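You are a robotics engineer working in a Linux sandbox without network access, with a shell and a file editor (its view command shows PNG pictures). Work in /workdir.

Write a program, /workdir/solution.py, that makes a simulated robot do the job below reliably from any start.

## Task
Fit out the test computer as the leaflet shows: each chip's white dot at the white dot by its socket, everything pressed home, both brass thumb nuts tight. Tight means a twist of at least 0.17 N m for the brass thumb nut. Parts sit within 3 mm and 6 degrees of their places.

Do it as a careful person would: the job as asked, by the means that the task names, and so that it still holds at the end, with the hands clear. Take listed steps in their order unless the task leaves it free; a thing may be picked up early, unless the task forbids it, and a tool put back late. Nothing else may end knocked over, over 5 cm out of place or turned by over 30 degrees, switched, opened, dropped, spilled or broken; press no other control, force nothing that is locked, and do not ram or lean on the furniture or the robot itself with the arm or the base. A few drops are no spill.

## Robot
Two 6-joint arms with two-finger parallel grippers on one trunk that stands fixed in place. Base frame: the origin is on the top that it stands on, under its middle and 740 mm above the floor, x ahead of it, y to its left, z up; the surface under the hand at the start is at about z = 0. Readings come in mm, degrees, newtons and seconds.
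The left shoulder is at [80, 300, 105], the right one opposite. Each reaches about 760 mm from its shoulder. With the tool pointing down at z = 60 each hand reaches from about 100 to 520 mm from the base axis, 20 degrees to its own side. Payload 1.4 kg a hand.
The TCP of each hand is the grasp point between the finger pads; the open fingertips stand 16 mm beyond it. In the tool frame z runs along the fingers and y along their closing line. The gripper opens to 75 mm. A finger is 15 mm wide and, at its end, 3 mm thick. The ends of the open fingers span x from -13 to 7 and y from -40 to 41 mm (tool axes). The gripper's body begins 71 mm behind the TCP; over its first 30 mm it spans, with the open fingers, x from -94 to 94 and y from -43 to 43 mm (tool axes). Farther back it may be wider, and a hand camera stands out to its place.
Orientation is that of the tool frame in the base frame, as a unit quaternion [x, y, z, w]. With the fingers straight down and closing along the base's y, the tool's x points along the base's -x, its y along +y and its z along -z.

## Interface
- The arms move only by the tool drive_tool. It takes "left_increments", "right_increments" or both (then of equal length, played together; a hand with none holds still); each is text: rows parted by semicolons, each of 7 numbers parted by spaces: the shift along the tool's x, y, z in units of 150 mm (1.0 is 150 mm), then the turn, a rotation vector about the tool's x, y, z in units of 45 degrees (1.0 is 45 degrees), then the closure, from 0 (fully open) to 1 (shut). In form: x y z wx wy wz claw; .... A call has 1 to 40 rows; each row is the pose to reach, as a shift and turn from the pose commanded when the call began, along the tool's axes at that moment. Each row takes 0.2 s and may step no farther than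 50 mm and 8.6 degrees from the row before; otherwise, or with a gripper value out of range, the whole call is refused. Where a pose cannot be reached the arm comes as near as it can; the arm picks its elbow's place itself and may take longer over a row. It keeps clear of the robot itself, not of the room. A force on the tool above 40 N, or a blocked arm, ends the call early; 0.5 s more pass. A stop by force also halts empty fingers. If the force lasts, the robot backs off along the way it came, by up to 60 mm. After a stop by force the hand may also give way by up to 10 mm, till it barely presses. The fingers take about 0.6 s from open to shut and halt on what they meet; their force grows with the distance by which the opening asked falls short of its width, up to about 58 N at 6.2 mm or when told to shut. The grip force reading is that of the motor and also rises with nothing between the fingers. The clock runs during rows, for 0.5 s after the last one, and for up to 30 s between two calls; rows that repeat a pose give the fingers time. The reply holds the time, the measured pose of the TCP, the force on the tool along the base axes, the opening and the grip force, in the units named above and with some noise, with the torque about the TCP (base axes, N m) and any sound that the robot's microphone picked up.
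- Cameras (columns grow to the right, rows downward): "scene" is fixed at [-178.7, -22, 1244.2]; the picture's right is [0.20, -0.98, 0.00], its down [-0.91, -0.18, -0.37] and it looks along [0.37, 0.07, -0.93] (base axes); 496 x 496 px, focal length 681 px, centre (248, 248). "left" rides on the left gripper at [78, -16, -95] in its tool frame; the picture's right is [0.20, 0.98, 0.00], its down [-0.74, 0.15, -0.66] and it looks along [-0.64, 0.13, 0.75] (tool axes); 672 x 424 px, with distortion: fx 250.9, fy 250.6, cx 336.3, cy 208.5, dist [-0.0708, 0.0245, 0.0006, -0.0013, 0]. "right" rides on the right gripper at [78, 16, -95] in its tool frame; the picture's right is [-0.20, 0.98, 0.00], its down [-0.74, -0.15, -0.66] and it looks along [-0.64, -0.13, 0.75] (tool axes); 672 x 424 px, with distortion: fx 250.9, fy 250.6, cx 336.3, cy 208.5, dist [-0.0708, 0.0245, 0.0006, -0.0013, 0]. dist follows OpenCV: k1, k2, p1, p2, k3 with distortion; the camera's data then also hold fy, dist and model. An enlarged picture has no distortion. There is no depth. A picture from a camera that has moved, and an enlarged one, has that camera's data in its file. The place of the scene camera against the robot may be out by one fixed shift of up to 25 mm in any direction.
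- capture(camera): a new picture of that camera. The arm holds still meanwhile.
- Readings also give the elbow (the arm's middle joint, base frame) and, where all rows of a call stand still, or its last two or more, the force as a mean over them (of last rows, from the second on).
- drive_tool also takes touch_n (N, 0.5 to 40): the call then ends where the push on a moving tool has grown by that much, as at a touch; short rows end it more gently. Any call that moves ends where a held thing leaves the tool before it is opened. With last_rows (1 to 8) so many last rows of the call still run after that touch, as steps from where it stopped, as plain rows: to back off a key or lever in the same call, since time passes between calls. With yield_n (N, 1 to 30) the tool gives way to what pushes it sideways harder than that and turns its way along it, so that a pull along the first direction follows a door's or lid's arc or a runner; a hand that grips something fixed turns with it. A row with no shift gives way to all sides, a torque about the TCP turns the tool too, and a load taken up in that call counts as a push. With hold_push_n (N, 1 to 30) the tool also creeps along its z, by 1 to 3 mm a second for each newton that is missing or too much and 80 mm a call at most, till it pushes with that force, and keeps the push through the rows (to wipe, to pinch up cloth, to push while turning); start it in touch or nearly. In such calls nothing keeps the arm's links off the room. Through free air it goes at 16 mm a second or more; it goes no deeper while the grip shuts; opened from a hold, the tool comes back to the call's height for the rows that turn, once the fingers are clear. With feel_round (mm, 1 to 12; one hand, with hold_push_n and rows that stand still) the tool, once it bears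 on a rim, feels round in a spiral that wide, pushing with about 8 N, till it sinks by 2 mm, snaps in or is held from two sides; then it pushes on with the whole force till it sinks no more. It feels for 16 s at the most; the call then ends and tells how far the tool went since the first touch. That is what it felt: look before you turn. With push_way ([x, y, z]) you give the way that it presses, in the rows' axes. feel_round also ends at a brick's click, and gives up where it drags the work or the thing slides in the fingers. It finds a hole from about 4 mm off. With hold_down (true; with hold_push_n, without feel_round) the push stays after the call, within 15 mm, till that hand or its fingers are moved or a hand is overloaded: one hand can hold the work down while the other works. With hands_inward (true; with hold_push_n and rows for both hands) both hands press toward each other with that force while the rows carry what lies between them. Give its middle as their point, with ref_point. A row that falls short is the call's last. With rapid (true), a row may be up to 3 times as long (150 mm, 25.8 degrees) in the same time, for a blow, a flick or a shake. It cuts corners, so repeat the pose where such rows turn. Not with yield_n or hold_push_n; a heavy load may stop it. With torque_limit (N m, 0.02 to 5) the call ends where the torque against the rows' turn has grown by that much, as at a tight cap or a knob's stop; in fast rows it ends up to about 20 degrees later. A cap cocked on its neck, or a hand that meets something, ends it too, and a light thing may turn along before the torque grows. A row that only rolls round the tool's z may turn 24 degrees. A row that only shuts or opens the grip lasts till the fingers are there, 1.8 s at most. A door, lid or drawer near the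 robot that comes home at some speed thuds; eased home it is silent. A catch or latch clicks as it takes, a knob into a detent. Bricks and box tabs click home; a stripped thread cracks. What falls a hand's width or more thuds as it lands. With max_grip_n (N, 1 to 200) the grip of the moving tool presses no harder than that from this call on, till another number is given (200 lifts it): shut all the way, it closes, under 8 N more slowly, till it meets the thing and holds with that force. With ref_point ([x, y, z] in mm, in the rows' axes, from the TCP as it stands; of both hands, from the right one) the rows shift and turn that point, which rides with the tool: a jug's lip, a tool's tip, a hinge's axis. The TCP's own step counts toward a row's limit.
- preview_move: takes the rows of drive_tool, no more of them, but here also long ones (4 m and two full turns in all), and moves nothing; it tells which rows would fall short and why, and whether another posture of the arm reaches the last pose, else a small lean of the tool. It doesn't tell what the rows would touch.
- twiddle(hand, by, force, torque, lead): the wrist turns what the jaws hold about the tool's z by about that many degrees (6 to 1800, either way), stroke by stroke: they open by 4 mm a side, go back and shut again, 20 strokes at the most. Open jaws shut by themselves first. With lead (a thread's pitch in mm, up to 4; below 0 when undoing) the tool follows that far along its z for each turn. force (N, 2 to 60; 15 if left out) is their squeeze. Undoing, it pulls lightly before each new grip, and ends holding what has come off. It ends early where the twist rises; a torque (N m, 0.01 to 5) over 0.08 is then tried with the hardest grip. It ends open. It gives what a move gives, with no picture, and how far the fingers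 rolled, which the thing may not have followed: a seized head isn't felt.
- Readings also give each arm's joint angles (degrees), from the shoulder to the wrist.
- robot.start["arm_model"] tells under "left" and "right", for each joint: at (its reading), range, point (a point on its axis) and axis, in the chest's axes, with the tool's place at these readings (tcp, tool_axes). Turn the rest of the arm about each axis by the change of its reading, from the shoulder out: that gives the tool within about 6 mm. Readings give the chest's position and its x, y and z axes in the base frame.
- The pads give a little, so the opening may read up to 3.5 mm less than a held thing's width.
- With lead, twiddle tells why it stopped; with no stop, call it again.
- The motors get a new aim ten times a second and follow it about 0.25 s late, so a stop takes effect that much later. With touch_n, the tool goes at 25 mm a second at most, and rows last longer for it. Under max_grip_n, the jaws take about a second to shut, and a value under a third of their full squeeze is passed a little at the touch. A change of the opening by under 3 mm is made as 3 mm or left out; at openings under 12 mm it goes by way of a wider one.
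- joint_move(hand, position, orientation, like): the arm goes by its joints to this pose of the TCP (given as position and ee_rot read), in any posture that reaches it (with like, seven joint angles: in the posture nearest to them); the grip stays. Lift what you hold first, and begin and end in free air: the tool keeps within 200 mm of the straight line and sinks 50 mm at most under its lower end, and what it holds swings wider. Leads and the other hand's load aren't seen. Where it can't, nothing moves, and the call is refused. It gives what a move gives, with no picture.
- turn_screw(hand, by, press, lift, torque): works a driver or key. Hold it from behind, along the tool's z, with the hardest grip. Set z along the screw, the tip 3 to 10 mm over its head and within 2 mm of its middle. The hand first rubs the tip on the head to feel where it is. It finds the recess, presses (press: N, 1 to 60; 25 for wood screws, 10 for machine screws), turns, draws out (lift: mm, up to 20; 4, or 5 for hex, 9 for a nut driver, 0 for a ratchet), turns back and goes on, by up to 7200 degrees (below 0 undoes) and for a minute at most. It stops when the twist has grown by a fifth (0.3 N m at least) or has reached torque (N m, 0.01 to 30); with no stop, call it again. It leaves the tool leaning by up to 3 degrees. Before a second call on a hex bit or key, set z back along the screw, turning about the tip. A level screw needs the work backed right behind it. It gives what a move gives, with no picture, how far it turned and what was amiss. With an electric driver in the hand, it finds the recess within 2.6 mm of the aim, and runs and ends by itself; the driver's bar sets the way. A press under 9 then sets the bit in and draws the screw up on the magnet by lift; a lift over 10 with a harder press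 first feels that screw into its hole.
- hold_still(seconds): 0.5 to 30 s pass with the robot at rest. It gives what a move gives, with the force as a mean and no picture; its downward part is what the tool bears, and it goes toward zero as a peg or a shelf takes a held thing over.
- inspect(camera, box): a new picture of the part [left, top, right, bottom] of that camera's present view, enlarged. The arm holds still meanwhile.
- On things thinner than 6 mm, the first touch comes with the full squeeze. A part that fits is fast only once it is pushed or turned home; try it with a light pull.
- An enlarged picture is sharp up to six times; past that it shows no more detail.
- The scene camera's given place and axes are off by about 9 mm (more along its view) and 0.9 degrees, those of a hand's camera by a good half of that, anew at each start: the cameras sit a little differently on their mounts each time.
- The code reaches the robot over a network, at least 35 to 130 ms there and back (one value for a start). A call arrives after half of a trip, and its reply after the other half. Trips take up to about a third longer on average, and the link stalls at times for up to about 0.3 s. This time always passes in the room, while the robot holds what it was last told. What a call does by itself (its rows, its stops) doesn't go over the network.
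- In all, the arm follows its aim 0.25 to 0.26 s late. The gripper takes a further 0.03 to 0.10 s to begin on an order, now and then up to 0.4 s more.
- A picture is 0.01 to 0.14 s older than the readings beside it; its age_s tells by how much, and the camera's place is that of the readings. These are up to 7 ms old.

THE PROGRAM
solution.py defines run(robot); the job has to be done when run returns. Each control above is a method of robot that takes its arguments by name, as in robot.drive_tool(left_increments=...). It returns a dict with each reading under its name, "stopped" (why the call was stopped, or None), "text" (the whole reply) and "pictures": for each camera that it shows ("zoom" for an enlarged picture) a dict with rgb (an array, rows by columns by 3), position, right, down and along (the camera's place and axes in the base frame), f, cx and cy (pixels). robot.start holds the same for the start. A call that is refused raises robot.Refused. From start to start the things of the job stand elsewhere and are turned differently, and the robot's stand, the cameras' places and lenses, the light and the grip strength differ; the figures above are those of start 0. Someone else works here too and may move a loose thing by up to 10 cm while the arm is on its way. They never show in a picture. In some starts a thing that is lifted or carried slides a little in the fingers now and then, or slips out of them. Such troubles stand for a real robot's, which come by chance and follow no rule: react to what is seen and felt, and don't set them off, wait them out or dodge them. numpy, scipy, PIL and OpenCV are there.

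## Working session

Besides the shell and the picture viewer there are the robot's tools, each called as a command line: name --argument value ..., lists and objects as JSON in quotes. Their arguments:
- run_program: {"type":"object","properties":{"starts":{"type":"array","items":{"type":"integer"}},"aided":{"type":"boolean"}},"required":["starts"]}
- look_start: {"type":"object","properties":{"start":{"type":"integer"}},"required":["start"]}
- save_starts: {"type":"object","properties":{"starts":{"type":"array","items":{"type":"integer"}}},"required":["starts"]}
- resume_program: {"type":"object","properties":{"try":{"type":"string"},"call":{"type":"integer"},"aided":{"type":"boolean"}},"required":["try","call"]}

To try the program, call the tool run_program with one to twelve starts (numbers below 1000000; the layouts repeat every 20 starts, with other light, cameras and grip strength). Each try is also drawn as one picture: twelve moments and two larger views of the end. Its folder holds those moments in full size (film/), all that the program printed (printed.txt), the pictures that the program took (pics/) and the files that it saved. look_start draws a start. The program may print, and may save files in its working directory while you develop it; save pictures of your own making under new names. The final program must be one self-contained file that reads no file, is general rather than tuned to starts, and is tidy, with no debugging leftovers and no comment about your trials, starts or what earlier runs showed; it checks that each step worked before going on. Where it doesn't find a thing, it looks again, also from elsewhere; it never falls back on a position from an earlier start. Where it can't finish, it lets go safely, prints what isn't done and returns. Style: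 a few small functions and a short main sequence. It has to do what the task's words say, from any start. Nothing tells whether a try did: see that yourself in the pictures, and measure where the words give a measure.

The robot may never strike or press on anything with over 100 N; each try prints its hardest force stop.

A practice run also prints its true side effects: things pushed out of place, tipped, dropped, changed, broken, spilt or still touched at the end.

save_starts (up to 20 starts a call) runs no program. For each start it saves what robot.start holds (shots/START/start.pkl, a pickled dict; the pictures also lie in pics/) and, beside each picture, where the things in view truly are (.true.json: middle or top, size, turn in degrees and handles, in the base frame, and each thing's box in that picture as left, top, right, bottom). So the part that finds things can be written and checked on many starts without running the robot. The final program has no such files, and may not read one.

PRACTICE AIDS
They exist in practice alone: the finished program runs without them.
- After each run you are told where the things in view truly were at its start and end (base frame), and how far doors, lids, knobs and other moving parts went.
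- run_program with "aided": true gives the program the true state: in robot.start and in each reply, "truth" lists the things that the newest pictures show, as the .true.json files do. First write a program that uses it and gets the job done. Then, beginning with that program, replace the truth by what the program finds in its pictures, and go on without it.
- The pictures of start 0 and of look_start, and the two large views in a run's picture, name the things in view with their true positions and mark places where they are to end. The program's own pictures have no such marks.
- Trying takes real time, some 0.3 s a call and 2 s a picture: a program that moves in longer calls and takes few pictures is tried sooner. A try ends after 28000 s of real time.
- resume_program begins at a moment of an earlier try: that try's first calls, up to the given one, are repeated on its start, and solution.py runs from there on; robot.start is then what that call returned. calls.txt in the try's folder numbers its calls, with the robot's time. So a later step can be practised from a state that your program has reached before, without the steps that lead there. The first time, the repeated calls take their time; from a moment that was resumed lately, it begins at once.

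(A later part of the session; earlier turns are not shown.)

```bash
cd /workdir; cat src/c_vision.py src/d_arm.py
```

```text
# ---------------------------------------------------------------- seeing

DARK = 20.0


class Picture:
    """A picture without distortion, with the pose of its camera (x right, y down, z along the view)."""

    def __init__(self, data, tint=1.0):
        self.rgb, self.f = data["rgb"], data["f"]
        self.centre = np.array([data["cx"], data["cy"]]) - 0.5
        self.size = np.array(self.rgb.shape[1::-1])
        self.pose = pose(data["position"])
        self.pose[:3, :3] = Rotation.from_matrix(np.array([data["right"], data["down"], data["along"]]).T).as_matrix()
        self.given = self.pose
        self.log = np.log(cv2.GaussianBlur((self.rgb / tint).astype(np.float32), (0, 0), 0.8) + DARK)

    def pixels(self, points):
        local = carry(inv(self.pose), points)
        return self.f * local[..., :2] / np.maximum(local[..., 2:], 1) + self.centre

    def rays(self, pixels):
        return np.c_[(pixels - self.centre) / self.f, np.ones(len(pixels))] @ self.pose[:3, :3].T

    def holds(self, pixels, margin=3):
        return np.all((pixels > margin) & (pixels < self.size - margin), axis=-1)

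    def sample(self, pixels):
        return cv2.remap(self.log, pixels.astype(np.float32), None, cv2.INTER_LINEAR, borderMode=cv2.BORDER_REPLICATE)

    def frame(self, points):
        """A box of the picture's own proportions round these points, which shows up to 4.5 pixels a millimetre."""
        pixels = np.clip(self.pixels(points), 0, self.size)
        least = max(self.f / norm(np.mean(points, 0) - self.pose[:3, 3]) / 4.5, 1 / 6)
        span = self.size * min(max(*(np.ptp(pixels, axis=0) + 16) / self.size, least), 1)
        corner = np.clip((pixels.min(0) + pixels.max(0) - span) / 2, 0, self.size - span)
        return [int(value) for value in (*corner, *(corner + span))]


def cast(picture, pixels, things):
    """Depth, expected colour and shine, and number of the thing that shows at each pixel (-1 for the table)."""
    rays, eye = picture.rays(pixels), picture.pose[:3, 3]
    depth, paint, seen = np.full(len(rays), 1e4), np.tile(np.array(TABLE, float), (len(rays), 1)), np.full(len(rays), -1)
    for number, thing in enumerate(things):
        shape, local, origin = thing.shape, rays @ thing.pose[:3, :3], carry(inv(thing.pose), eye)
        middles, radii = shape.bounds.mean(1) - origin, norm(np.ptp(shape.bounds, axis=1), axis=1) / 2
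        near = (middles @ local.T) ** 2 >= np.outer((middles ** 2).sum(1) - radii ** 2, (local ** 2).sum(1))
        for index in np.flatnonzero(near.any(1)):
            rows, planes = np.flatnonzero(near[index]), shape.planes[index]
            slope = local[rows] @ planes[:, :3].T + 1e-12
            reach = -(planes[:, :3] @ origin + planes[:, 3]) / slope
            enter = np.where(slope < 0, reach, -np.inf)
            first, face = enter.max(1), enter.argmax(1)
            hit = (first > 0) & (first < np.where(slope > 0, reach, np.inf).min(1)) & (first < depth[rows])
            depth[rows[hit]], seen[rows[hit]], paint[rows[hit]] = first[hit], number, shape.paints[index]
            paint[rows[hit], :3] *= 0.55 + 0.45 * np.clip(planes[face[hit], :3] @ thing.pose[2, :3], 0, 1)[:, None]
    return depth, paint, seen


@dataclass
class Edges:
    """Edge points that ought to show: place, direction, the log colours on their two sides, whether they shine,
    and their worth, which is greater where few others run the same way."""
    points: np.ndarray
    tangents: np.ndarray
    before: np.ndarray
    after: np.ndarray
    shiny: np.ndarray
    source: np.ndarray
    worth: np.ndarray


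def across(picture, points, tangents):
    pixels = picture.pixels(points)
    along = picture.pixels(points + 0.1 * tangents) - pixels
    return pixels, along[:, ::-1] * [1, -1] / (norm(along, axis=1, keepdims=True) + 1e-9)


def visible_edges(picture, things, others, most=500):
    points, tangents, source = [], [], []
    for number, thing in enumerate(things):
        shape, eye = thing.shape, carry(inv(thing.pose), picture.pose[:3, 3])
        placed = carry(thing.pose, shape.points)
        rows = np.flatnonzero(((shape.faces @ np.r_[eye, 1]).max(1) > 0) & picture.holds(picture.pixels(placed), 6))
        points.append(placed[rows])
        tangents.append(shape.tangents[rows] @ thing.pose[:3, :3].T)
        source.append(np.c_[np.full(len(rows), number), rows])
    keep = slice(None, None, sum(map(len, points)) // (3 * most) + 1)
    points, tangents, source = (np.concatenate(part)[keep] for part in (points, tangents, source))
    pixels, normals = across(picture, points, tangents)
    depth, paint, _ = cast(picture, np.concatenate([pixels + k * normals for k in (-2.5, -0.3, 0.3, 2.5)]), things + others)
    depth, colour, shiny = depth.reshape(4, -1), np.log(paint[:, :3] + DARK).reshape(4, -1, 3), paint[:, 3].reshape(4, -1).any(0)
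    own = carry(inv(picture.pose), points)[:, 2]
    clean = (norm(colour[0] - colour[1], axis=1) < 0.25) & (norm(colour[2] - colour[3], axis=1) < 0.25)
    stands_out = norm(colour[2] - colour[1], axis=1) > np.where(shiny, 0.1, 0.4)
    shown = (depth[1:3].min(0) > own * (1 - 2 / picture.f) - 0.3) & clean & stands_out
    worth = ((normals[shown] @ normals[shown].T) ** 8).sum(1) ** -0.5
    return Edges(points[shown], tangents[shown], colour[1, shown], colour[2, shown], shiny[shown], source[shown],
                 worth * len(worth) / max(worth.sum(), 1e-9))


def hue(log_colour):
    return log_colour - log_colour.mean(-1, keepdims=True)


def edge_evidence(picture, edges, points, tangents, reach):
    """For each edge point: how well each step across it, out to reach pixels, looks like that edge."""
    pixels, normals = across(picture, points, tangents)
    strip = picture.sample(pixels[:, None] + normals[:, None] * np.arange(-reach - 3, reach + 4)[:, None])
    step = (edges.after - edges.before).astype(np.float32)
    step = hue(step) + (step - hue(step)) / (1 + (norm(hue(step), axis=1, keepdims=True) / 0.6) ** 4)
    size, plain, hues = norm(step, axis=1, keepdims=True), np.exp(strip), hue(strip)
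    slope, jump = (np.where(edges.shiny[:, None], norm(change, axis=2), np.einsum("nsc,nc->ns", change, step / size))
                   for change in (plain[:, 3:-1] - plain[:, 1:-3], strip[:, 5:-1] - strip[:, 1:-5]))
    wrong = (((hues[:, :-6] - hue(edges.before)[:, None]) ** 2).sum(2) + ((hues[:, 6:] - hue(edges.after)[:, None]) ** 2).sum(2))
    left, middle, right = slope[:, :-2], slope[:, 1:-1], slope[:, 2:]
    peak = (middle > left) & (middle >= right) & (middle > 0)
    offset = np.arange(-reach, reach + 1) + (left - right) / np.minimum(2 * (left - 2 * middle + right), -1e-6)
    strength = np.clip(jump / np.clip(0.5 * size, 0.25, 0.5), 0, 1) ** 2 * np.exp(-wrong / 0.3) * peak
    return pixels, normals, np.where(peak, offset, 0), strength


def best_shift(picture, edges, reach):
    """The shift in the picture, within reach pixels, at which the most edges are met."""
    _, normals, _, strength = edge_evidence(picture, edges, edges.points, edges.tangents, int(1.5 * reach) + 2)
    strength = cv2.dilate(strength.astype(np.float32), np.ones((1, 3 + 2 * (reach // 12)), np.uint8))
    steps = np.linspace(-reach, reach, min(2 * reach + 1, 25))
    shifts = np.array(list(itertools.product(steps, steps)))
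    columns = np.rint(normals @ shifts.T).astype(int) + strength.shape[1] // 2
    votes = edges.worth @ np.take_along_axis(strength, columns, 1) * (1 - 0.1 * norm(shifts, axis=1) / reach)
    return shifts[votes.argmax()]


@dataclass
class Fit:
    """A motion, the share of the edges that are then met, their number, and the motion's inverse covariance."""
    motion: np.ndarray
    score: float = 0.0
    count: int = 0
    weight: np.ndarray = None


def leverage(picture, points, tangents, frame, step):
    """How many pixels each edge point moves across its edge for each millimetre and degree of the step."""
    normals, local = across(picture, points, tangents)[1], carry(inv(picture.pose), points)
    pull = np.c_[normals, -(normals * local[:, :2]).sum(1) / local[:, 2]] * picture.f / local[:, 2:]
    pull = pull @ picture.pose[:3, :3].T @ frame[:3, :3]
    return np.c_[pull, np.radians(np.cross(carry(inv(frame), points) - step[:3], pull))]


def matches(picture, edges, points, tangents, span, together):
    """How far off each edge point finds its edge, all together or each by itself; how clearly; and how much that counts."""
    if together:
        offset, strength = across(picture, points, tangents)[1] @ best_shift(picture, edges, span), np.ones(len(points))
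    else:
        _, _, offset, strength = edge_evidence(picture, edges, points, tangents, span)
        choice = (strength * np.exp(-0.5 * (offset / (0.7 * span)) ** 2)).argmax(1)[:, None]
        offset, strength = (np.take_along_axis(a, choice, 1)[:, 0] for a in (offset, strength))
    return offset, strength, edges.worth * min(1, 60 / len(points))


def refine(views, things, doubt, frame, step):
    """One descent of a fit, from this step on."""
    prior, reach = np.diag(1 / doubt ** 2), 40
    for stage, span in enumerate((40, 12, 16, 10, 7, 5, 4, 3, 3, 2, 2)):
        if stage and span > reach:
            continue
        motion = frame @ pose(step[:3], step[3:]) @ inv(frame)
        if stage in (0, 1, 7):
            moved, base = [Thing(thing.shape, motion @ thing.pose) for thing in things], inv(motion)
            shown = [(picture, visible_edges(picture, moved, others)) for picture, others in views]
            shown = [(picture, edges) for picture, edges in shown if len(edges.points) >= 12]
            if not shown:
                return Fit(np.eye(4))
        lines = [(carry(motion @ base, edges.points), edges.tangents @ (motion @ base)[:3, :3].T) for _, edges in shown]
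        slopes = np.concatenate([leverage(picture, *line, frame, step) for (picture, _), line in zip(shown, lines)])
        if stage == 0:
            reach = int(np.clip(2.5 * np.percentile(norm(slopes * doubt, axis=1), 80), 4, 40))
        span, change = min(span, reach), np.zeros(6)
        offset, strength, worth = np.hstack([matches(*view, *line, span, stage < 2) for view, line in zip(shown, lines)])
        for _ in range(4):
            miss = offset - slopes @ change
            trust = worth * strength / (1 + (miss / (0.3 * span)) ** 2) ** (1 if span > 3 else 2) / (0.25 * span) ** 2
            weight = slopes.T @ (slopes * trust[:, None])
            change = np.linalg.solve(weight + prior, slopes.T @ (offset * trust) - prior @ step)
        step = step + change
    score = np.average((strength > 0.2) * (abs(miss) < 1.4), weights=worth) - 0.002 * step @ prior @ step
    return Fit(frame @ pose(step[:3], step[3:]) @ inv(frame), score, len(miss), weight)


def fit_views(views, things, doubt, frame=None, tries=1, enough=0.75):
    """The motion that lays things, as one body, over the pictures of all views. A view is a picture and the
    other things that may hide them or show behind them.

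    doubt holds how far they may be off, in mm and degrees along the axes of frame (the first one's pose).
    """
    frame, doubt, best = things[0].pose if frame is None else frame, np.array(doubt, float), Fit(np.eye(4))
    for kick in np.random.default_rng(0).normal(size=(tries, 6)) * (np.arange(tries) > 0)[:, None]:
        best = max(best, refine(views, things, doubt, frame, kick * doubt), key=lambda found: found.score)
        if best.score > enough:
            break
    return best


def fit(picture, things, others, doubt, frame=None, tries=1, enough=0.75):
    return fit_views([(picture, others)], things, doubt, frame, tries, enough)


def likeness(log_colours, paint, spread=0.25):
    """From 0 to 1: how well these colours can be that paint, in light or shade."""
    difference = log_colours - np.log(np.array(paint[:3], np.float32) + DARK)
    return np.exp(-0.5 * ((hue(difference) ** 2).sum(-1) / spread ** 2 + (difference.mean(-1) / (0.7 + paint[3])) ** 2))


def right_colour(picture, part, others):
    """Whether the top of a part's body shows, and looks more like its own paint than like that of a similar part."""
    low, high = part.shape.bounds[0]
    spots = low + (high - low) * np.random.default_rng(0).uniform((0.1, 0.1, 0.7), (0.9, 0.9, 1), (150, 3))
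    pixels = picture.pixels(carry(part.pose, spots))
    shown = (cast(picture, pixels, [part] + others)[2] == 0) & picture.holds(pixels)
    if shown.mean() < 0.6:
        return False
    similar = [part.kind] + [kind for family in (CHIPS, CARDS) if part.kind in family for kind in family]
    paints = np.log(np.array([kind.shape.paints[0, :3] for kind in similar]) + DARK)
    misses = norm(hue(np.median(picture.sample(pixels[None, shown])[0], axis=0) - paints), axis=1)
    return misses[0] < misses.min() + 0.04


def spot(picture, shape, around, span, step, turn=90):
    """Likely places of a shape, best first, within span and turn of a pose: where a patch of the size
    and colour of its first solid stands out from what lies on its four sides."""
    (low, high), grid = shape.bounds[0], np.arange(-span, span, step)
    size = np.rint((high - low)[:2] / step / 2).astype(int) * 2 + 1
    rim = max(size.min() // 8 * 2 + 1, 3)
    lattice = np.stack([*np.meshgrid(grid, grid), np.full((len(grid),) * 2, min(high[2] + 5, shape.bounds[..., 2].max()))], -1)
    pixels = picture.pixels(carry(around, lattice))
    colours = picture.sample(pixels)
    like = likeness(colours, shape.paints[0])
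    like = np.where(picture.holds(pixels, 1), like / (like + 3 * likeness(colours, TABLE, 0.07) + 0.3), 0.3).astype(np.float32)
    yaws, scores = np.arange(-turn, turn, np.clip(240 / size.max(), 4, 20)), []
    for yaw in yaws:
        swivel = cv2.getRotationMatrix2D((span / step,) * 2, yaw, 1)
        turned, sides = cv2.warpAffine(like, swivel, like.shape), []
        for axis, patch in ((1, (rim, size[1])), (0, (size[0], rim))):
            beside, reach = cv2.blur(turned, patch), (size[1 - axis] + rim) // 2 + 1
            sides += [np.roll(beside, k, axis) for k in (-reach, reach)]
        score = cv2.blur(turned, size) - 0.3 * np.max(sides, 0) - 0.7 * np.mean(sides, 0)
        scores.append(cv2.warpAffine(score, swivel, like.shape, flags=cv2.WARP_INVERSE_MAP | cv2.INTER_LINEAR))
    best = np.max(scores, 0)
    while best.max() > 0:
        peak = np.unravel_index(best.argmax(), best.shape)
        yaw = yaws[np.argmax([score[peak] for score in scores])]
        yield best[peak], around @ flat(*lattice[peak][:2], 0, yaw) @ flat(*-(low + high)[:2] / 2)
        best[norm(lattice - lattice[peak], axis=2) < 0.7 * step * np.sqrt(size.prod())] = 0


# ---------------------------------------------------------------- the arms

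class Trouble(Exception):
    """A step did not work."""


class Lost(Trouble):
    """A thing is not where it was thought to be."""

    def __init__(self, thing):
        super().__init__(f"the {thing.kind.name if isinstance(thing, Part) else 'board, tray or rack'} is not where it was")
        self.thing = thing


SHOULDER, UPPER_ARM, FOREARM, ELBOW_BEND, WRIST_DROP, HAND = (20, 105), 264.0, 252.3, 13.72, 73.9, (44.05, 0, 166.1)
JOINTS = [0, 1, 3, 4, 5, 6]
OPENING = 75.0
FRICTION = np.array([0.17, 0.33, 0.25, 0.25, 0.3, 0.2])
STIFFNESS = np.array([85, 85, 85, 10, 10, 10]) * 1e3


def reachable(joints):
    if np.isnan(joints).any():
        raise Trouble("a place is out of reach")
    return joints


class Arm:
    """An arm with its hand camera. Poses that go in and out are true ones, as far as it is calibrated."""

    def __init__(self, robot, side):
        self.robot, self.side = robot, side
        model = robot.start["arm_model"][side]
        self.foot = complex(*model["point"][0][:2])
        self.limits = np.array(model["range"])[JOINTS]
        self.offsets, self.camera_error, self.calibrated = np.zeros(6), np.eye(4), False
        self.opening, self.held, self.held_width = OPENING, None, 0.0
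        self.lag, self.tint, self.drift = np.zeros(6), 1.0, np.eye(4)
        self.read(robot.start)
        self.told = self.forward(self.joints)
        self.lens = Picture(robot.start["pictures"][side])
        self.nominal_mount = inv(self.told) @ self.lens.pose

    def links(self, joints):
        """Elbow, wrist, centre of the hand's joints and the motor beside it, for each set of joint angles."""
        swing, upper, fore, pitch = np.radians(np.moveaxis(joints, -1, 0)[:4])
        spans = [UPPER_ARM * np.exp(1j * upper), FOREARM * np.exp(1j * (upper + fore - np.radians(ELBOW_BEND))),
                 WRIST_DROP * np.exp(1j * (upper + fore + pitch)), -65j * np.exp(1j * (upper + fore + pitch))]
        plane = SHOULDER[1] + 1j * SHOULDER[0] + np.cumsum(spans, 0)
        ground = self.foot + plane.imag * np.exp(-1j * swing)
        return np.stack([ground.real, ground.imag, plane.real], -1)

    def forward(self, joints):
        q = np.reshape(joints, (-1, 6))
        turn = (Rotation.from_euler("ZY", np.c_[-q[:, 0], q[:, 1:4].sum(1)], degrees=True)
                * Rotation.from_euler("XZ", np.c_[90 - q[:, 4], -q[:, 5]], degrees=True))
        tools = np.tile(np.eye(4), (len(q), 1, 1))
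        tools[:, :3, :3], tools[:, :3, 3] = turn.as_matrix(), self.links(q)[2] + turn.apply(HAND)
        return tools.reshape(np.shape(joints)[:-1] + (4, 4))

    def inverse(self, tools):
        """Joint angles for each tool pose; NaN where it is too far away."""
        t = np.reshape(tools, (-1, 4, 4))
        centre = t[:, :3, 3] - t[:, :3, :3] @ HAND
        ground = centre[:, 0] + 1j * centre[:, 1] - self.foot
        turn = Rotation.from_rotvec(np.outer(-np.angle(ground), (0, 0, 1))) * Rotation.from_matrix(t[:, :3, :3])
        pitch, yaw, roll = turn.as_euler("YXZ").T
        pitch %= 2 * np.pi
        span = centre[:, 2] - SHOULDER[1] + 1j * (abs(ground) - SHOULDER[0]) - WRIST_DROP * np.exp(1j * pitch)
        with np.errstate(invalid="ignore"):
            bend = np.arccos((abs(span) ** 2 - UPPER_ARM ** 2 - FOREARM ** 2) / (2 * UPPER_ARM * FOREARM))
            upper = np.angle(span / (UPPER_ARM + FOREARM * np.exp(1j * bend)))
        q = np.degrees([-np.angle(ground), upper, bend, pitch - upper - bend, -yaw, -roll]).T
        return (q + (0, 0, ELBOW_BEND, -ELBOW_BEND, 90, 0)).reshape(np.shape(tools)[:-2] + (6,))

    def slack(self, joints):
        """Degrees left to the nearest limit, for true joint angles."""
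        read = joints - self.offsets
        left = np.minimum(read - self.limits[:, 0], self.limits[:, 1] - read).min(-1)
        return np.nan_to_num(np.minimum(left, joints[..., 2] - 2 * ELBOW_BEND), nan=-90)

    @property
    def tool(self):
        return self.drift @ self.forward(self.joints + self.offsets)

    def aim(self, tool):
        """What the motors read when the tool truly has this pose, near the present one."""
        return reachable(self.inverse(inv(self.drift) @ tool)) - self.offsets

    @property
    def mount(self):
        return self.nominal_mount @ self.camera_error

    def read(self, reply):
        tool = pose(reply[f"{self.side}_position"], Rotation.from_quat(reply[f"{self.side}_ee_rot"]).as_rotvec(degrees=True))
        self.joints, self.width = self.inverse(tool), reply[f"{self.side}_grip_width"]
        self.force, self.reply = np.array(reply[f"{self.side}_force"]), reply
        self.twist = reply[f"{self.side}_wrist_torque"][2]

    def drive(self, path, **options):
        """Plays a path of joint angles, as the motors read them. Tells whether it ran to its end."""
        tools = self.forward(np.array(path))
        for first in range(0, len(tools), 40):
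            steps = inv(self.told) @ tools[first:first + 40]
            rows = [np.r_[step[:3, 3] / 150, turn_of(step) / 45, 1 - self.opening / OPENING] for step in steps]
            text = ";".join(" ".join(f"{value:.5f}" for value in row) for row in rows)
            self.read(self.robot.drive_tool(**{f"{self.side}_increments": text}, **options))
            stopped = self.reply["stopped"] or "out of reach" in self.reply["text"]
            self.told = self.forward(self.joints) if stopped else self.told @ steps[-1]
            if self.held and self.width < 0.7 * self.held_width - 0.35:
                part, self.held = self.held, None
                raise Lost(part)
            if stopped:
                return False
        return True

    def sweep(self, stops, stride=35.0):
        """Rows that go by the joints from the present command through these stops, with a pause at each."""
        path = [self.inverse(self.told)]
        for stop in stops:
            for count in itertools.count(1):
                rows = np.linspace(path[-1], stop, count + 1)
                tools = self.forward(rows)
                turns = Rotation.from_matrix((inv(tools[:-1]) @ tools[1:])[:, :3, :3]).magnitude()
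                if norm(np.diff(tools[:, :3, 3], axis=0), axis=1).max() < stride and np.degrees(turns.max()) < 7.5:
                    break
            path += [*rows[1:], stop]
        return path[1:]

    def slide(self, shift, stride=4.0):
        """Moves the command in a straight line by this shift."""
        count = int(norm(shift) / stride) + 1
        line = [pose(np.multiply(shift, k / count)) @ self.told for k in [*range(1, count + 1), count]]
        return self.drive(reachable(self.inverse(line)))

    def strain(self, joints, force, point):
        """By how much each joint has to be told beyond its place to push down with this force at this point of the tool."""
        heights = (self.forward(joints + self.offsets + np.r_[np.zeros((1, 6)), 1e-3 * np.eye(6)]) @ np.r_[point, 1])[:, 2]
        return np.degrees(np.degrees((heights[0] - heights[1:]) / 1e-3) * force / STIFFNESS)

    def follow(self, tools, force=0):
        """Goes through these poses, which lie near the present one and near each other, bearing down with this force."""
        stops = [stop + self.lag + self.strain(stop, force, (0, 0, 10)) for stop in self.aim(np.array(tools))]
        return self.drive(self.sweep(stops[:1], 4) + [*stops[1:], stops[-1]])

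    def press(self, force, point):
        """Pushes straight down at this point of the tool, and eases off again."""
        rest = self.inverse(self.told)
        self.drive(self.sweep([rest + self.strain(self.joints, force, point)], 4))
        self.drive(self.sweep([rest], 10))

    def grip(self, opening, force=200):
        self.opening = float(np.clip(opening, 0, OPENING))
        self.drive([self.inverse(self.told)] * 6, max_grip_n=force)

    def settle(self, tool, points=((0, 0, 16),), within=0.6, tries=5, rise=5):
        """Comes down onto a pose, again and again till these points of the tool are within so much of their places.

        Each joint always arrives from the same side, so that its friction can be made up for."""
        goal = self.aim(tool)
        lifted = self.aim(raised(tool, rise)) - goal
        side = np.where(lifted > (0.05, 0.2, 0.05, 0.05, 0.05, 0.05), 1, -1)
        run_up = side * np.maximum(abs(lifted), 2 * FRICTION + (0.2, 0.6, 0.4, 0.3, 0.2, 0.2))
        for attempt in range(tries):
            aim = goal + self.lag - side * FRICTION
            if not self.drive(self.sweep([aim + run_up]) + [aim + run_up * share for share in (0.6, 0.3, 0.1, 0, 0)]):
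                raise Trouble("the hand met something")
            self.lag = np.clip(self.lag + 0.6 * (goal - self.joints), -1.5, 1.5)
            miss = carry(self.tool, points) - carry(tool, points)
            if norm(miss * (1, 1, 0.4), axis=1).max() < within * (1 + 0.1 * attempt):
                return

    def look(self, points):
        """An enlarged picture of these points."""
        self.lens.pose = self.tool @ self.mount
        return self.true_view(self.robot.inspect(camera=self.side, box=self.lens.frame(points))["pictures"]["zoom"])

    def glance(self, joints, points):
        """An enlarged picture of these points from a posture nearby, to which the way is clear."""
        rest = self.inverse(self.told)
        self.drive(self.sweep([joints - self.offsets]))
        picture = self.look(points)
        self.drive(self.sweep([rest]))
        return picture

    def true_view(self, data):
        picture = Picture(data, self.tint)
        picture.pose = self.tool @ inv(self.forward(self.joints)) @ picture.given @ self.camera_error
        return picture

    def fingers(self, tool):
        return [Thing(FINGERS[side], tool @ flat(0, side * max(self.width, 0) / 2)) for side in (-1, 1)]

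    def hand(self, picture):
        tool = picture.pose @ inv(self.mount)
        return self.fingers(tool) + [Thing(PALM_SHAPE, tool)]
```

```bash
cd /workdir; cat src/e_plan.py src/f_cell.py src/g_survey.py
```

```text
# ---------------------------------------------------------------- keeping clear

MARGINS = np.array([1, 4, 12, 42])
MAP_CORNER, MAP_SIZE = np.array([-300, -700]), (1100, 1700)
TUCKED = (-20, 85, 70)
PARKED = np.array([0, *TUCKED, 90, 0.0])
SHOWING, WATCHING = np.array([42, 15, 70, 80, 90, 0.0]), np.array([-45, -20, 85, 78, 90, 0.0])    # for the left arm to show, the right to watch
TIP_SKIN = {side: skin(finger(side)[:1], 2) for side in (-1, 1)}
FINGER_SKIN = {side: skin([(np.concatenate([corners for corners, _ in finger(side)[1:]]), BLACK)], 7) for side in (-1, 1)}
BODY_SKIN = skin(PALM + WRIST, 8)
# The left hand's core and one of its fingers, as the robot itself keeps them off its bases and arms.
CORE_SKIN = skin([box(71, -19, -117, -84, 27, 8, BLACK), box(-46, 0, -90, -74, 82, 63, BLACK)], 20)
JAW_SKIN = skin([box(-42, 8, -67, -51, 83, 15, BLACK), box(-18, 1.5, -27, -8, 32, 3, BLACK)], 20)


class Relief:
    """The height of whatever stands on the table, widened by each of the margins."""

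    def __init__(self, things):
        solids = [carry(thing.pose, corners) for thing in things for corners in thing.shape.corners]
        heights = np.zeros(MAP_SIZE, np.float32)
        for corners in sorted(solids, key=lambda corners: corners[:, 2].max()):
            outline = cv2.convexHull(np.rint(16 * (corners[:, :2] - MAP_CORNER)[:, ::-1]).astype(np.int32))
            cv2.fillConvexPoly(heights, outline, corners[:, 2].max(), shift=4)
        self.maps = np.array([cv2.dilate(heights, np.ones((2 * m - 1,) * 2, np.uint8)) + m - 1 for m in MARGINS])

    def intrusion(self, points, level):
        """How deep the deepest of each set of points lies within the margin of that level."""
        x, y = np.moveaxis(np.clip(np.rint(points[..., :2] - MAP_CORNER).astype(int), 0, np.subtract(MAP_SIZE, 1)), -1, 0)
        return np.maximum(self.maps[level, x, y] - points[..., 2], 0).max(-1)


def distance(points, a, b):
    """From the nearest of each set of points to the line from a to b."""
    share = np.clip(((points - a) * (b - a)).sum(-1) / ((b - a) ** 2).sum(-1), 0, 1)
    return norm(points - a - share[..., None] * (b - a), axis=-1).min(-1)


def placed(tools, points):
    return points @ tools[:, :3, :3].transpose(0, 2, 1) + tools[:, None, :3, 3]


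def elbow_room(arm, joints, opening):
    """For each set of true joint angles: by how much the hand stays off the bases and its own upper arm, truly and as read."""
    jaw, both = JAW_SKIN + (0, opening / 2, 0), np.r_[joints, joints - arm.offsets]
    hand = placed(arm.forward(both), np.r_[CORE_SKIN, jaw, jaw * (1, -1, 1)] * (1, np.sign(arm.foot.imag), 1))
    ground = arm.foot + 22 * np.exp(-1j * np.radians(both[:, :1]))
    shoulder = np.stack([ground.real, ground.imag, np.full(ground.shape, SHOULDER[1])], -1)
    room = [norm(np.maximum(abs(abs(hand) - (58, 300, 0)) - (39, 102, 61), 0), axis=2).min(1) - 7,
            norm(hand - shoulder, axis=2).min(1) - 54, distance(hand, shoulder, arm.links(both)[0][:, None]) - 38]
    return np.reshape(room, (6, -1)).min(0)


def intrusion(arm, joints, relief, opening, load=None, wide=False):
    """For each set of true joint angles: how deep hand, load or arm reach into the relief, or into the room
    that is kept round this arm and round the other one, which is parked. Fingertips and load count five times."""
    tools, (elbow, wrist, centre, motor) = arm.forward(joints), arm.links(joints)
    tips, rest = (np.concatenate([part[side] + (0, side * opening / 2, 0) for side in (-1, 1)]) for part in (TIP_SKIN, FINGER_SKIN))
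    fine, hand = placed(tools, tips if load is None else np.r_[tips, load]), placed(tools, np.r_[rest, BODY_SKIN])
    bones = np.stack([elbow + (0, 33, 0), *np.linspace(elbow, wrist, 5), centre, motor], 1)
    depths = [5 * relief.intrusion(fine, np.where(wide, 2, 0)[..., None]), relief.intrusion(hand, np.where(wide, 2, 1)[..., None]),
              relief.intrusion(bones, 3), np.where(wide, 12, 1) - elbow_room(arm, joints, opening)]
    other = np.array([*[(arm.foot.real, arm.foot.imag, z) for z in (0, SHOULDER[1])], *arm.links(PARKED)[:3],
                      *carry(arm.forward(PARKED), [(40, 0, -100), (0, 0, 0)])]) * (1, -1, 1)
    for a, b in zip(other, other[1:]):
        depths += [78 - distance(hand[:, ::12], a, b), 120 - distance(bones, a, b)]
    return np.max(depths, 0)


def lifted(arm, tools, height):
    """Tool poses raised by this height; close to the arm's base they also draw away from it, between the fingers."""
    out, along = (tools[..., :3, 3] - (arm.foot.real, arm.foot.imag, 0)) * (1, 1, 0), np.cross(tools[..., :3, 1], (0, 0, 1))
    radius, moved = norm(out, axis=-1), np.array(tools)
    moved[..., :3, 3] += height * (along * ((along * out).sum(-1) / radius * np.clip((150 - radius) / 40, 0, 1))[..., None] + (0, 0, 1))
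    return moved


def above(arm, joints, height):
    """The posture that lifts the tool by this height, as nearly as the joints allow."""
    higher = arm.inverse(lifted(arm, arm.forward(joints), height))
    higher = np.where(np.isnan(higher).any(-1, keepdims=True), joints - (0, height / 8, 0, 0, 0, 0), higher)
    return np.clip(higher, arm.limits[:, 0] + arm.offsets + 2, arm.limits[:, 1] + arm.offsets - 2)


def detours(arm, joints):
    """Ways out from a posture, each a list of stops: straight up, then folded back, swung aside or tucked in high."""
    ways = []
    for higher in [joints] + [above(arm, joints, height) for height in (25, 60, 110)]:
        ways += [[higher], [higher, higher - (0, 12, 0, 0, 0, 0)], [higher, np.r_[joints[0], TUCKED, joints[4:]]]]
    aside = [[higher, higher + (swing, 0, 0, 0, 0, 0), np.r_[joints[0] + swing, TUCKED, joints[4:]]] for swing in (-25, 25)]
    return ways + aside + [[higher, np.r_[joints[0], TUCKED, 90, 0]]]


def route(arm, goal, relief, load=None):
    """Stops, as true joint angles, on a clear way to the goal."""
    start, opening = arm.joints + arm.offsets, max(arm.width, arm.opening)
    ends = arm.forward(np.array([start, goal]))[:, :3, 3]

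    @functools.cache
    def fault(a, b):
        joints = np.linspace(a, b, int(abs(np.subtract(b, a) * (1, 1, 1, 0.6, 0.5, 0.4)).max() / 1.5) + 2)
        away = norm(arm.forward(joints)[:, None, :3, 3] - ends, axis=2).min(1)
        near = np.minimum(intrusion(arm, joints, relief, opening, load, away > 45), 4)[away > 6].sum()
        return near and near / 20 + np.minimum(intrusion(arm, joints, relief, opening, load), 4)[away > 6].sum()

    ways = [[start, *out, *back[::-1], goal] for out in detours(arm, start) for back in detours(arm, goal)]
    least, best = 8 + 8 * min(intrusion(arm, start[None], relief, arm.width, load)[0], 4), None
    for way in sorted(ways, key=lambda way: abs(np.diff(way, axis=0))[:, :4].max(1).sum()):
        legs = [(tuple(a), tuple(b)) for a, b in zip(way, way[1:]) if abs(b - a).max() > 1e-6]
        if all(total < least for total in itertools.accumulate(fault(*leg) for leg in legs)):
            least, best = sum(fault(*leg) for leg in legs), [np.array(b) for _, b in legs]
            if least == 0:
                break
    if best is None:
        raise Trouble("there is no clear way")
    return best or [goal]


def viewpoints(arm, target, distances, relief):
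    """True joint angles from which the camera sees the target above the fingers, and its lines of sight."""
    sight, tools = arm.mount[:3, :3] @ (0, -0.243, 0.97), []
    for bearing, dip, bank, reach in itertools.product(range(0, 360, 20), (40, 55, 70, 85), (-20, 0, 20), distances):
        tool = flat(0, 0, 0, bearing) @ pose(turn=(bank, 0, 0)) @ pose(turn=(0, 180 + dip - 63, 0))
        tool[:3, 3] = target - tool[:3, :3] @ (arm.mount[:3, 3] + reach * sight)
        tools.append(tool)
    joints = arm.inverse(np.array(tools))
    rows = np.flatnonzero(arm.slack(joints) > 4)
    rows = rows[intrusion(arm, joints[rows], relief, OPENING, wide=True) == 0] if len(rows) else rows
    return joints[rows], np.array(tools)[rows, :3, :3] @ sight


def back_off(arm, height):
    arm.drive(arm.sweep([above(arm, arm.inverse(arm.told), height)], 4))


# ---------------------------------------------------------------- the cell

def corners_of(thing, margin=0.0):
    low, high = thing.shape.bounds[:, 0].min(0) - margin, thing.shape.bounds[:, 1].max(0) + margin
    return carry(thing.pose, list(itertools.product(*zip(low, high))))


def within(part, thing, margin):
    """Which points of the part lie in the box round the thing, widened by this margin."""
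    points, bounds = carry(inv(thing.pose) @ part.pose, part.kind.skin), thing.shape.bounds
    return np.all((points > bounds[:, 0].min(0) - margin) & (points < bounds[:, 1].max(0) + margin), axis=1)


def table_tint(picture, board):
    """The colour cast of a picture, from the table round the board."""
    around = [(u, v, 0) for u in range(-380, 381, 20) for v in range(-300, 191, 20) if abs(u) > 135 or abs(v) > 115]
    pixels = picture.pixels(carry(board, around))
    colours = picture.sample(pixels[None])[0][picture.holds(pixels)]
    like = likeness(colours, TABLE)
    tint = np.median(np.exp(colours[like >= np.median(like)]) - DARK, axis=0) / TABLE[:3]
    return tint / tint.mean()


def find_board(picture, others, middle, span, doubt):
    """The board's pose as this picture has it, and the score of that."""
    best = 0.0, None
    for _, place in itertools.islice(spot(picture, BOARD, flat(*middle, 0, -90), span, 4, 30), 3):
        found = fit(picture, [Thing(BOARD, place)], others, doubt, tries=10, enough=0.65)
        best = max(best, (found.score, found.motion @ place), key=lambda pair: pair[0])
        if best[0] > 0.6:
            break
    return best


class Cell:
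    """The two arms and all that is known of the things on the table."""

    def __init__(self, robot):
        self.robot, self.arms = robot, [Arm(robot, side) for side in ("left", "right")]
        self.board, self.holders, self.parts, self.sightings = Thing(BOARD, None), [], [], []
        self.searched, self.active, self.setbacks, self.chance = set(), self.arms[0], 0, np.random.default_rng(0)
        self.scene, self.bound_for, self.misses = Picture(robot.start["pictures"]["scene"]), None, []

    def things(self, *without):
        return [thing for thing in [self.board, *self.holders, *self.parts] if thing.pose is not None and thing not in without]

    def relief(self, *without):
        """What the arms have to keep clear of, with room for tray and rack as long as they have not been found."""
        fixed = [Thing(ROOM, self.board.pose), Thing(STANDS, np.eye(4))] + [Thing(CLUTTER, self.board.pose)] * (len(self.holders) < 2)
        return Relief(self.things(self.active.held, *without) + fixed)

    def shift(self, thing, motion):
        """Moves a thing on the table, with the parts that are in it, by the level share of this motion."""
        moved = motion @ thing.pose
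        motion = flat(*moved[:2, 3], thing.pose[2, 3], heading(motion[:, 0])) @ pose(-thing.pose[:3, 3])
        for part in self.contents(thing):
            part.pose, part.seen_from = motion @ part.pose, None if part.seen_from is None else carry(motion, part.seen_from)
        thing.pose = motion @ thing.pose
        return motion

    def contents(self, thing):
        """The parts that stand in a thing, or lie on or against it."""
        return [part for part in self.parts if part.holder is thing or (
            part.holder is None and part is not thing and part.in_hand is None and within(part, thing, 4).any())]

    def travel(self, arm, joints):
        load = None if arm.held is None else carry(arm.held.in_hand, arm.held.kind.skin)
        stops = route(arm, reachable(joints), self.relief(), load)
        arm.drift = np.eye(4)
        if not arm.drive(arm.sweep([stop - arm.offsets for stop in stops])) or norm(gap(arm.tool, arm.forward(joints))[:3]) > 25:
            raise Trouble("the arm was stopped on its way")

    def try_travel(self, arm, joints):
        with contextlib.suppress(Trouble):
            self.travel(arm, joints)
            return True
        return False

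    def look_elsewhere(self, arm, point, along, distances=(200, 260)):
        """Takes the camera to some other place nearby from which it sees this point, if it can along this line."""
        joints, sights = viewpoints(arm, point, distances, self.relief())
        away = norm(joints - arm.joints, axis=1)
        order = np.argsort(away / 100 + 3 * (away < 20) - 2 * abs(sights @ along) + self.chance.random(len(joints)) / 2)
        any(self.try_travel(arm, joints[k]) for k in order[:3])

    def other(self, arm):
        return self.arms[arm is self.arms[0]]

    def take_up(self, arm):
        """Gets the other arm out of this one's way."""
        self.park(self.other(arm))
        self.active = arm

    def park(self, arm):
        if abs(arm.joints + arm.offsets - PARKED).max() > 6:
            self.travel(arm, PARKED)

    def calibrate(self, arm):
        """Looks at the board and the fingers in many postures, and solves for joint offsets and camera mount."""
        self.take_up(arm)
        targets = carry(self.board.pose, [(u, v, PCB) for u, v in ((0, 0), (-60, -30), (60, -30), (40, 40))])
        relief = self.relief()
        views = [viewpoints(arm, target, (190, 250, 330), relief)[0] for target in targets]
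        choices, taken, seen = np.concatenate(views), [], 0
        cameras = arm.forward(choices) @ arm.mount
        merit = cameras[:, 2, 3] - 2 * norm(np.cross(cameras[:, :3, 3] - targets[0], cameras[:, :3, :3] @ (0, -0.3, 0.95)), axis=1)
        for _ in range(20):
            taken.append(choices[merit.argmax()])
            merit = norm((choices[:, None] - taken) * (1.5, 1, 1, 1, 1.5, 0.5), axis=2).min(1)
            if not self.try_travel(arm, taken[-1]):
                continue
            if seen < 4:
                arm.grip((OPENING, 45, 20, 60)[seen])
            if self.sight_board(arm, seen):
                seen += 1
                if seen <= 4:
                    self.sight_fingers(arm)
            if seen >= 9:
                arm.calibrated = True
                return
        raise Trouble(f"the {arm.side} camera does not find the board")

    def sight_board(self, arm, seen):
        picture = arm.look(corners_of(self.board, 10 if seen else 150))
        others = arm.hand(picture) + self.things(self.board)
        if seen:
            doubt = (8, 8, 8, 2, 2, 2) if seen < 4 else (3, 3, 3, 0.8, 0.8, 0.8)
            place = self.board.pose
        else:
            doubt, (_, place) = (3, 3, 3, 1, 1, 1), find_board(picture, others, self.board.pose[:2, 3], 220, (8, 8, 8, 2.5, 2.5, 4))
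            if place is None:
                return False
        found = fit(picture, [Thing(BOARD, place)], others, doubt, picture.pose, tries=12, enough=0.65)
        if found.score < 0.5 or found.count < 80:
            return False
        if not seen:
            arm.tint = table_tint(picture, found.motion @ place)
        self.add_sighting(arm, picture, found, place, (0.7, 0.7, 0.7, 0.2, 0.2, 0.2))
        return True

    def sight_fingers(self, arm):
        picture = arm.look(carry(arm.tool, list(itertools.product((7,), (-50, 50), (20, -35)))))
        *fingers, palm = arm.hand(picture)
        found = fit(picture, fingers, [palm] + self.things(), (4, 4, 4, 0.4, 0.4, 0.4), picture.pose, tries=10)
        if found.score > 0.55:
            self.add_sighting(arm, picture, found, palm.pose @ ROUNDING, (0.1, 0.1, 0.3, 0.02, 0.02, 0.1), False)

    def add_sighting(self, arm, picture, found, place, noise, of_board=True):
        spread = inv(found.weight + 1e-3 * np.eye(6)) + np.diag(np.square(noise))
        seen = inv(picture.pose) @ found.motion @ place
        self.sightings.append((arm, arm.joints, picture.given, inv(seen), np.linalg.cholesky(inv(spread)).T, of_board))
        self.solve()

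    def solve(self):
        """The joint offsets, camera mounts and board pose that suit all sightings best."""
        def misses(values):
            rows = [values[:24] / np.tile([2] * 6 + [4] * 3 + [0.5] * 3, 2)]
            for arm, own in zip(self.arms, values[:24].reshape(2, 12)):
                arm.offsets, arm.camera_error = own[:6], pose(own[6:9], own[9:])
            self.board.pose = flat(*values[24:26], 0, values[26])
            for arm, joints, given, seen, weight, of_board in self.sightings:
                read, true = arm.forward(np.array([joints, joints + arm.offsets]))
                expected = inv(true @ inv(read) @ given @ arm.camera_error) @ self.board.pose if of_board else inv(arm.mount)
                rows.append(weight @ gap(np.eye(4), expected @ seen))
            return np.concatenate(rows)

        now = [np.r_[arm.offsets, gap(np.eye(4), arm.camera_error)] for arm in self.arms]
        start = np.r_[now[0], now[1], self.board.pose[:2, 3], heading(self.board.pose[:, 0])]
        misses(least_squares(misses, start, loss="soft_l1", f_scale=2, ftol=1e-4, max_nfev=12).x)


# ---------------------------------------------------------------- finding things

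AREA = np.array([(u, v, 0) for u in range(-385, 386, 35) for v in range(-370, 191, 35)])
LOOKOUTS = np.array([(swing, *bend, pitch, yaw, roll) for swing, bend, pitch, yaw, roll in itertools.product(
    range(-140, 141, 20), ((-20, 85), (-15, 120), (0, 90), (15, 90), (25, 60), (35, 60)), (35, 60, 83), (70, 90, 110), (-100, -50, 0, 50, 100))])


def fitted_as(part):
    return FUSE if part.kind is LYING_FUSE else part.kind


def missing(cell):
    """The holders and kinds of parts that are yet to be found."""
    wanted = Counter(kind for kind, _ in SEATS) - Counter(map(fitted_as, cell.parts))
    return [shape for shape in (TRAY, RACK) if all(holder.shape is not shape for holder in cell.holders)] + list(wanted.elements())


def in_view(arm, cameras, points):
    """For each camera pose and point, from 0 to 1: how well the point shows past the fingers."""
    offsets = points - cameras[:, None, :3, 3]
    x, y, z = np.moveaxis(offsets @ cameras[:, :3, :3], -1, 0)
    distance, (wide, high) = norm(offsets, axis=2), arm.lens.centre / arm.lens.f * 0.9
    shown = (abs(x) < wide * z) & (abs(y) < high * z) & ((y < -0.15 * z) | (abs(x) > 0.8 * z))
    return shown * np.clip((520 - distance) / 120, 0, 1) * np.clip(-offsets[..., 2] / distance / 0.2 - 2.8, 0, 1)


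def resting(relief, part, eye):
    """The poses along the line of sight in which a part would rest on what is there, the nearest to this one first."""
    ray = part.pose[:3, 3] - eye
    shifts = np.outer(np.arange(-25, 25, 0.25), ray / -ray[2])
    sunk = np.r_[False, relief.intrusion(carry(part.pose, part.kind.skin) + shifts[1:, None], 0) > 0.3, True]
    return [pose(shift) @ part.pose for shift in sorted(shifts[np.diff(sunk.astype(int)) > 0], key=norm)]


def alone(relief, part):
    """Whether a part lies on the table, with nothing beside it that it could lean on."""
    return part.pose[2, 3] < 1 and relief.intrusion(carry(raised(part.pose, -part.pose[2, 3]), part.kind.skin), 1) <= MARGINS[1] + 2


def admit(cell, part):
    """Adds a part to the known ones, if such a one is missing and there is room for it."""
    if fitted_as(part) in missing(cell) and all(within(part, other, (0.5, 0.5, -1)).mean() < 0.1 for other in cell.parts):
        log("FOUND", part.kind.name, "stock" if part.holder else "loose", gap(np.eye(4), inv(part.holder.pose) @ part.pose if part.holder else part.pose))
        cell.parts.append(part)


def middle_of(kind):
    return pose(kind.shape.bounds[0].mean(0))


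def in_full_view(arm, picture, part):
    pixels = picture.pixels(carry(part.pose, part.kind.skin))
    return np.mean(picture.holds(pixels) & (cast(picture, pixels, arm.hand(picture))[2] < 0)) > 0.93


def fit_holder(cell, arm, holder, doubt):
    picture = arm.look(corners_of(holder, 3 * doubt))
    found = fit(picture, [holder, Thing(COVER[holder.shape], holder.pose)], arm.hand(picture) + cell.things(holder),
                (doubt, doubt, 0.5, 0.3, 0.3, doubt * 0.6), tries=10, enough=0.8)
    return picture, found


def find_holder(cell, arm, holder, least):
    _, found = fit_holder(cell, arm, holder, 7)
    if found.score > least and found.count > 150:
        cell.shift(holder, found.motion)
        cell.holders.append(holder)


def find_stock(cell, arm, holder, least):
    """Looks for the missing parts in the places that this holder has for them."""
    picture, found = fit_holder(cell, arm, holder, 3)
    if found.score < 0.65 or found.count < 100:
        return
    picture.pose = cell.shift(holder, found.motion) @ inv(found.motion) @ picture.pose
    others, wanted = arm.hand(picture) + cell.things(), missing(cell)
    guesses = [Part(kind, holder.pose @ place, holder) for kind, place in STOCK[holder.shape] if kind in wanted]
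    fits = [(fit(picture, [part], others, PLAY[holder.shape]), part) for part in guesses if in_full_view(arm, picture, part)]
    for found, part in sorted(fits, key=lambda pair: -pair[0].score):
        part.pose = found.motion @ part.pose
        if found.score > least and found.count > 40 and right_colour(picture, part, arm.hand(picture) + cell.things()):
            log("score", part.kind.name, found.score, found.count)
            admit(cell, part)


def fit_loose(cell, arm, picture, part, guesses):
    """Gives the part the pose that fits best, from guesses with their doubt and its frame, either way round.

    Tells the score, and by how much the other way round falls short of it."""
    others, middle, ways = arm.hand(picture) + cell.things(part), middle_of(part.kind), []
    for turn in (0, 180) if part.kind in (LYING_FUSE, *CHIPS) else (0,):
        fits = []
        for guess, doubt, frame in guesses:
            guess = guess @ middle @ flat(0, 0, 0, turn) @ inv(middle)
            found = fit(picture, [Thing(part.shape, guess)], others, doubt, frame, 8, 0.85)
            fits.append((found.score * (found.count > 25), found.motion @ guess))
        ways.append(max(fits, key=lambda pair: pair[0]))
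    score, part.pose = max(ways, key=lambda pair: pair[0])
    log("score", part.kind.name, [round(way[0], 2) for way in ways], gap(np.eye(4), part.pose))
    return score * right_colour(picture, part, others), abs(score - (min(way[0] for way in ways) if ways[1:] else 0))


def find_loose(cell, arm, part, least):
    """Looks closely at a place where a part may lie: flat on the table, else on or against another thing."""
    picture, relief, middle = arm.look(corners_of(part, 15)), Relief(cell.things()), middle_of(part.kind)
    span, part.seen_from = 0.6 * np.ptp(part.kind.skin, axis=0).max() + 15, picture.pose[:3, 3]
    _, part.pose = next(spot(picture, part.shape, part.pose @ flat(*middle[:2, 3]), span, 0.7), (0, part.pose))
    if in_full_view(arm, picture, part):
        guesses = [(guess, (3, 3, 3, *[0.5 if alone(relief, Part(part.kind, guess)) else 12] * 2, 6), guess @ middle)
                   for guess in resting(relief, part, part.seen_from)[:3]]
        if fit_loose(cell, arm, picture, part, guesses)[0] > least - 0.2:
            part.pose = resting(relief, part, part.seen_from)[0]
            admit(cell, part)


def parallax(part, eyes):
    """The sine of the angle between the first line of sight to a part and those from these places."""
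    first, rays = part.seen_from - part.pose[:3, 3], eyes - part.pose[:3, 3]
    return norm(np.cross(first, rays), axis=-1) / norm(first) / norm(rays, axis=-1)


def confirm(cell, arm, part, least):
    """A second look at a loose part, from elsewhere, tells how far off along the first line of sight it lies."""
    picture, middle = arm.look(corners_of(part, 15)), part.pose @ middle_of(part.kind)
    if not in_full_view(arm, picture, part):
        return
    frame = pose(middle[:3, 3], Rotation.align_vectors([part.seen_from - middle[:3, 3]], [(0, 0, 1)])[0].as_rotvec(degrees=True))
    relief = Relief(cell.things(part))
    level = alone(relief, part)
    guess = (part.pose, (4, 4, 2, 0.5, 0.5, 4), middle) if level else (part.pose, (1.5, 1.5, 7, 8, 8, 8), frame)
    score, lead = fit_loose(cell, arm, picture, part, [guess])
    if score < least - 0.25:
        log("DROPPED", part.kind.name)
        cell.parts.remove(part)
        return
    rest = resting(relief, part, picture.pose[:3, 3])[0]
    part.pose = rest if level or part.pose[2, 3] - rest[2, 3] < 2.5 else part.pose
    part.seen_from = None if lead > 0.1 else picture.pose[:3, 3]
    log("CONFIRMED", part.kind.name, level, gap(np.eye(4), part.pose))


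def candidates(cell, arm, picture, shape, turn):
    """Likely places on the table that no known thing accounts for."""
    screens = arm.hand(picture) + [Thing(ROOM, cell.board.pose), Thing(STANDS, np.eye(4))]
    for score, place in itertools.islice(spot(picture, shape, cell.board.pose @ flat(0, -90), 480, 2, turn), 30):
        middle = carry(place, shape.bounds[0].mean(0))
        near = norm(carry(cell.board.pose, AREA) - middle, axis=1).min() < 35 and norm(middle - picture.pose[:3, 3]) < 520
        _, paint, (seen,) = cast(picture, picture.pixels(middle[None]), screens + cell.things())
        on_top = seen >= len(screens) and score > 0.3 and likeness(np.log(paint[0, :3] + DARK), shape.paints[0]) < 0.3
        if score > 0.15 and near and (seen < 0 or on_top):
            log("candidate", score, middle, seen)
            yield place


def unsure(cell):
    return [part for part in cell.parts if part.seen_from is not None]


def lacking(cell):
    """The known holders that may hold a missing part."""
    return [holder for holder in cell.holders if any(kind in missing(cell) for kind, _ in STOCK[holder.shape])]


def search(cell, arm, least):
    """Looks for all that is missing in the present view; a fit has to have about the least score."""
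    picture = arm.true_view(arm.robot.inspect(camera=arm.side, box=[0, 0, *map(int, arm.lens.size)])["pictures"]["zoom"])
    found = fit(picture, [cell.board], arm.hand(picture) + cell.things(cell.board), (2, 2, 2, 0.7, 0.7, 0.7), picture.pose, 4)
    if found.score > 0.5 and found.count > 60:
        arm.drift, picture.pose = inv(found.motion) @ arm.drift, inv(found.motion) @ picture.pose
    for shape in (RACK, TRAY):
        for place in itertools.islice(candidates(cell, arm, picture, shape, 45), 3 * (shape in missing(cell))):
            if shape in missing(cell):
                find_holder(cell, arm, Thing(shape, place), least)
    for holder in cell.holders:
        shown = in_view(arm, picture.pose[None], carry(holder.pose, holder.shape.points[::20])).mean()
        if shown > 0.3:
            find_stock(cell, arm, holder, least)
        if shown > 0.7:
            cell.searched.add(holder.shape)
    for part in unsure(cell):
        if in_view(arm, picture.pose[None], part.pose[None, :3, 3]) > 0.7 and parallax(part, picture.pose[:3, 3]) > 0.3:
            confirm(cell, arm, part, least)
    for kind in (BAR, SINK, NUT, FUSE, *CHIPS * (TRAY in cell.searched)):
        loose = LYING_FUSE if kind is FUSE else kind
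        for place in itertools.islice(candidates(cell, arm, picture, loose.shape, 90), 3 * (kind in missing(cell))):
            if kind in missing(cell):
                find_loose(cell, arm, Part(loose, place), least)


def survey(cell, enough, around):
    """Looks over the table from one place after another, first around this point, till enough() holds."""
    points = carry(cell.board.pose, AREA)
    need = 0.1 + np.exp(-(norm(points - around, axis=1) / 250) ** 2)
    lookouts = list(itertools.product(cell.arms, LOOKOUTS))
    cameras = np.concatenate([arm.forward(LOOKOUTS) @ arm.mount for arm in cell.arms])
    views, eyes, fresh = in_view(cell.arms[0], cameras, points), cameras[:, :3, 3], np.ones(len(cameras))
    for count in range(20):
        if enough() and not unsure(cell):
            return
        focus = sum(0.8 ** count * (norm(points - holder.pose[:3, 3], axis=1) < 100) for holder in lacking(cell))
        merit = views @ (need + focus) * (not enough())
        for part in unsure(cell):
            shown = in_view(cell.arms[0], cameras, corners_of(part, 15)).min(1) * np.clip(parallax(part, eyes) / 0.15 - 2, 0, 1)
            merit += shown * 2000 / norm(eyes - part.pose[:3, 3], axis=1)
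        merit *= fresh * np.repeat((1, 0.7) if cell.active.side == "right" else (1, 0.4), len(LOOKOUTS))
        relief = cell.relief()
        best = next(k for k in np.argsort(-merit) if intrusion(lookouts[k][0], lookouts[k][1][None], relief, OPENING, wide=True)[0] == 0)
        arm, joints = lookouts[best]
        fresh *= 1 - np.exp(-(norm(eyes - eyes[best], axis=1) / 30) ** 2)
        cell.take_up(arm)
        if cell.try_travel(arm, joints):
            log("LOOKOUT", arm.side, joints)
            search(cell, arm, max(0.8 - 0.02 * count, 0.6))
            need *= 1 - 0.75 * views[best]


def look_for(cell, gone, around):
    """Forgets where a thing was, with all that was in it, and finds whatever is missing."""
    cell.parts = [part for part in cell.parts if gone is None or gone not in (part, part.holder)]
    cell.holders = [holder for holder in cell.holders if holder is not gone]
    survey(cell, lambda: not missing(cell), around)
```

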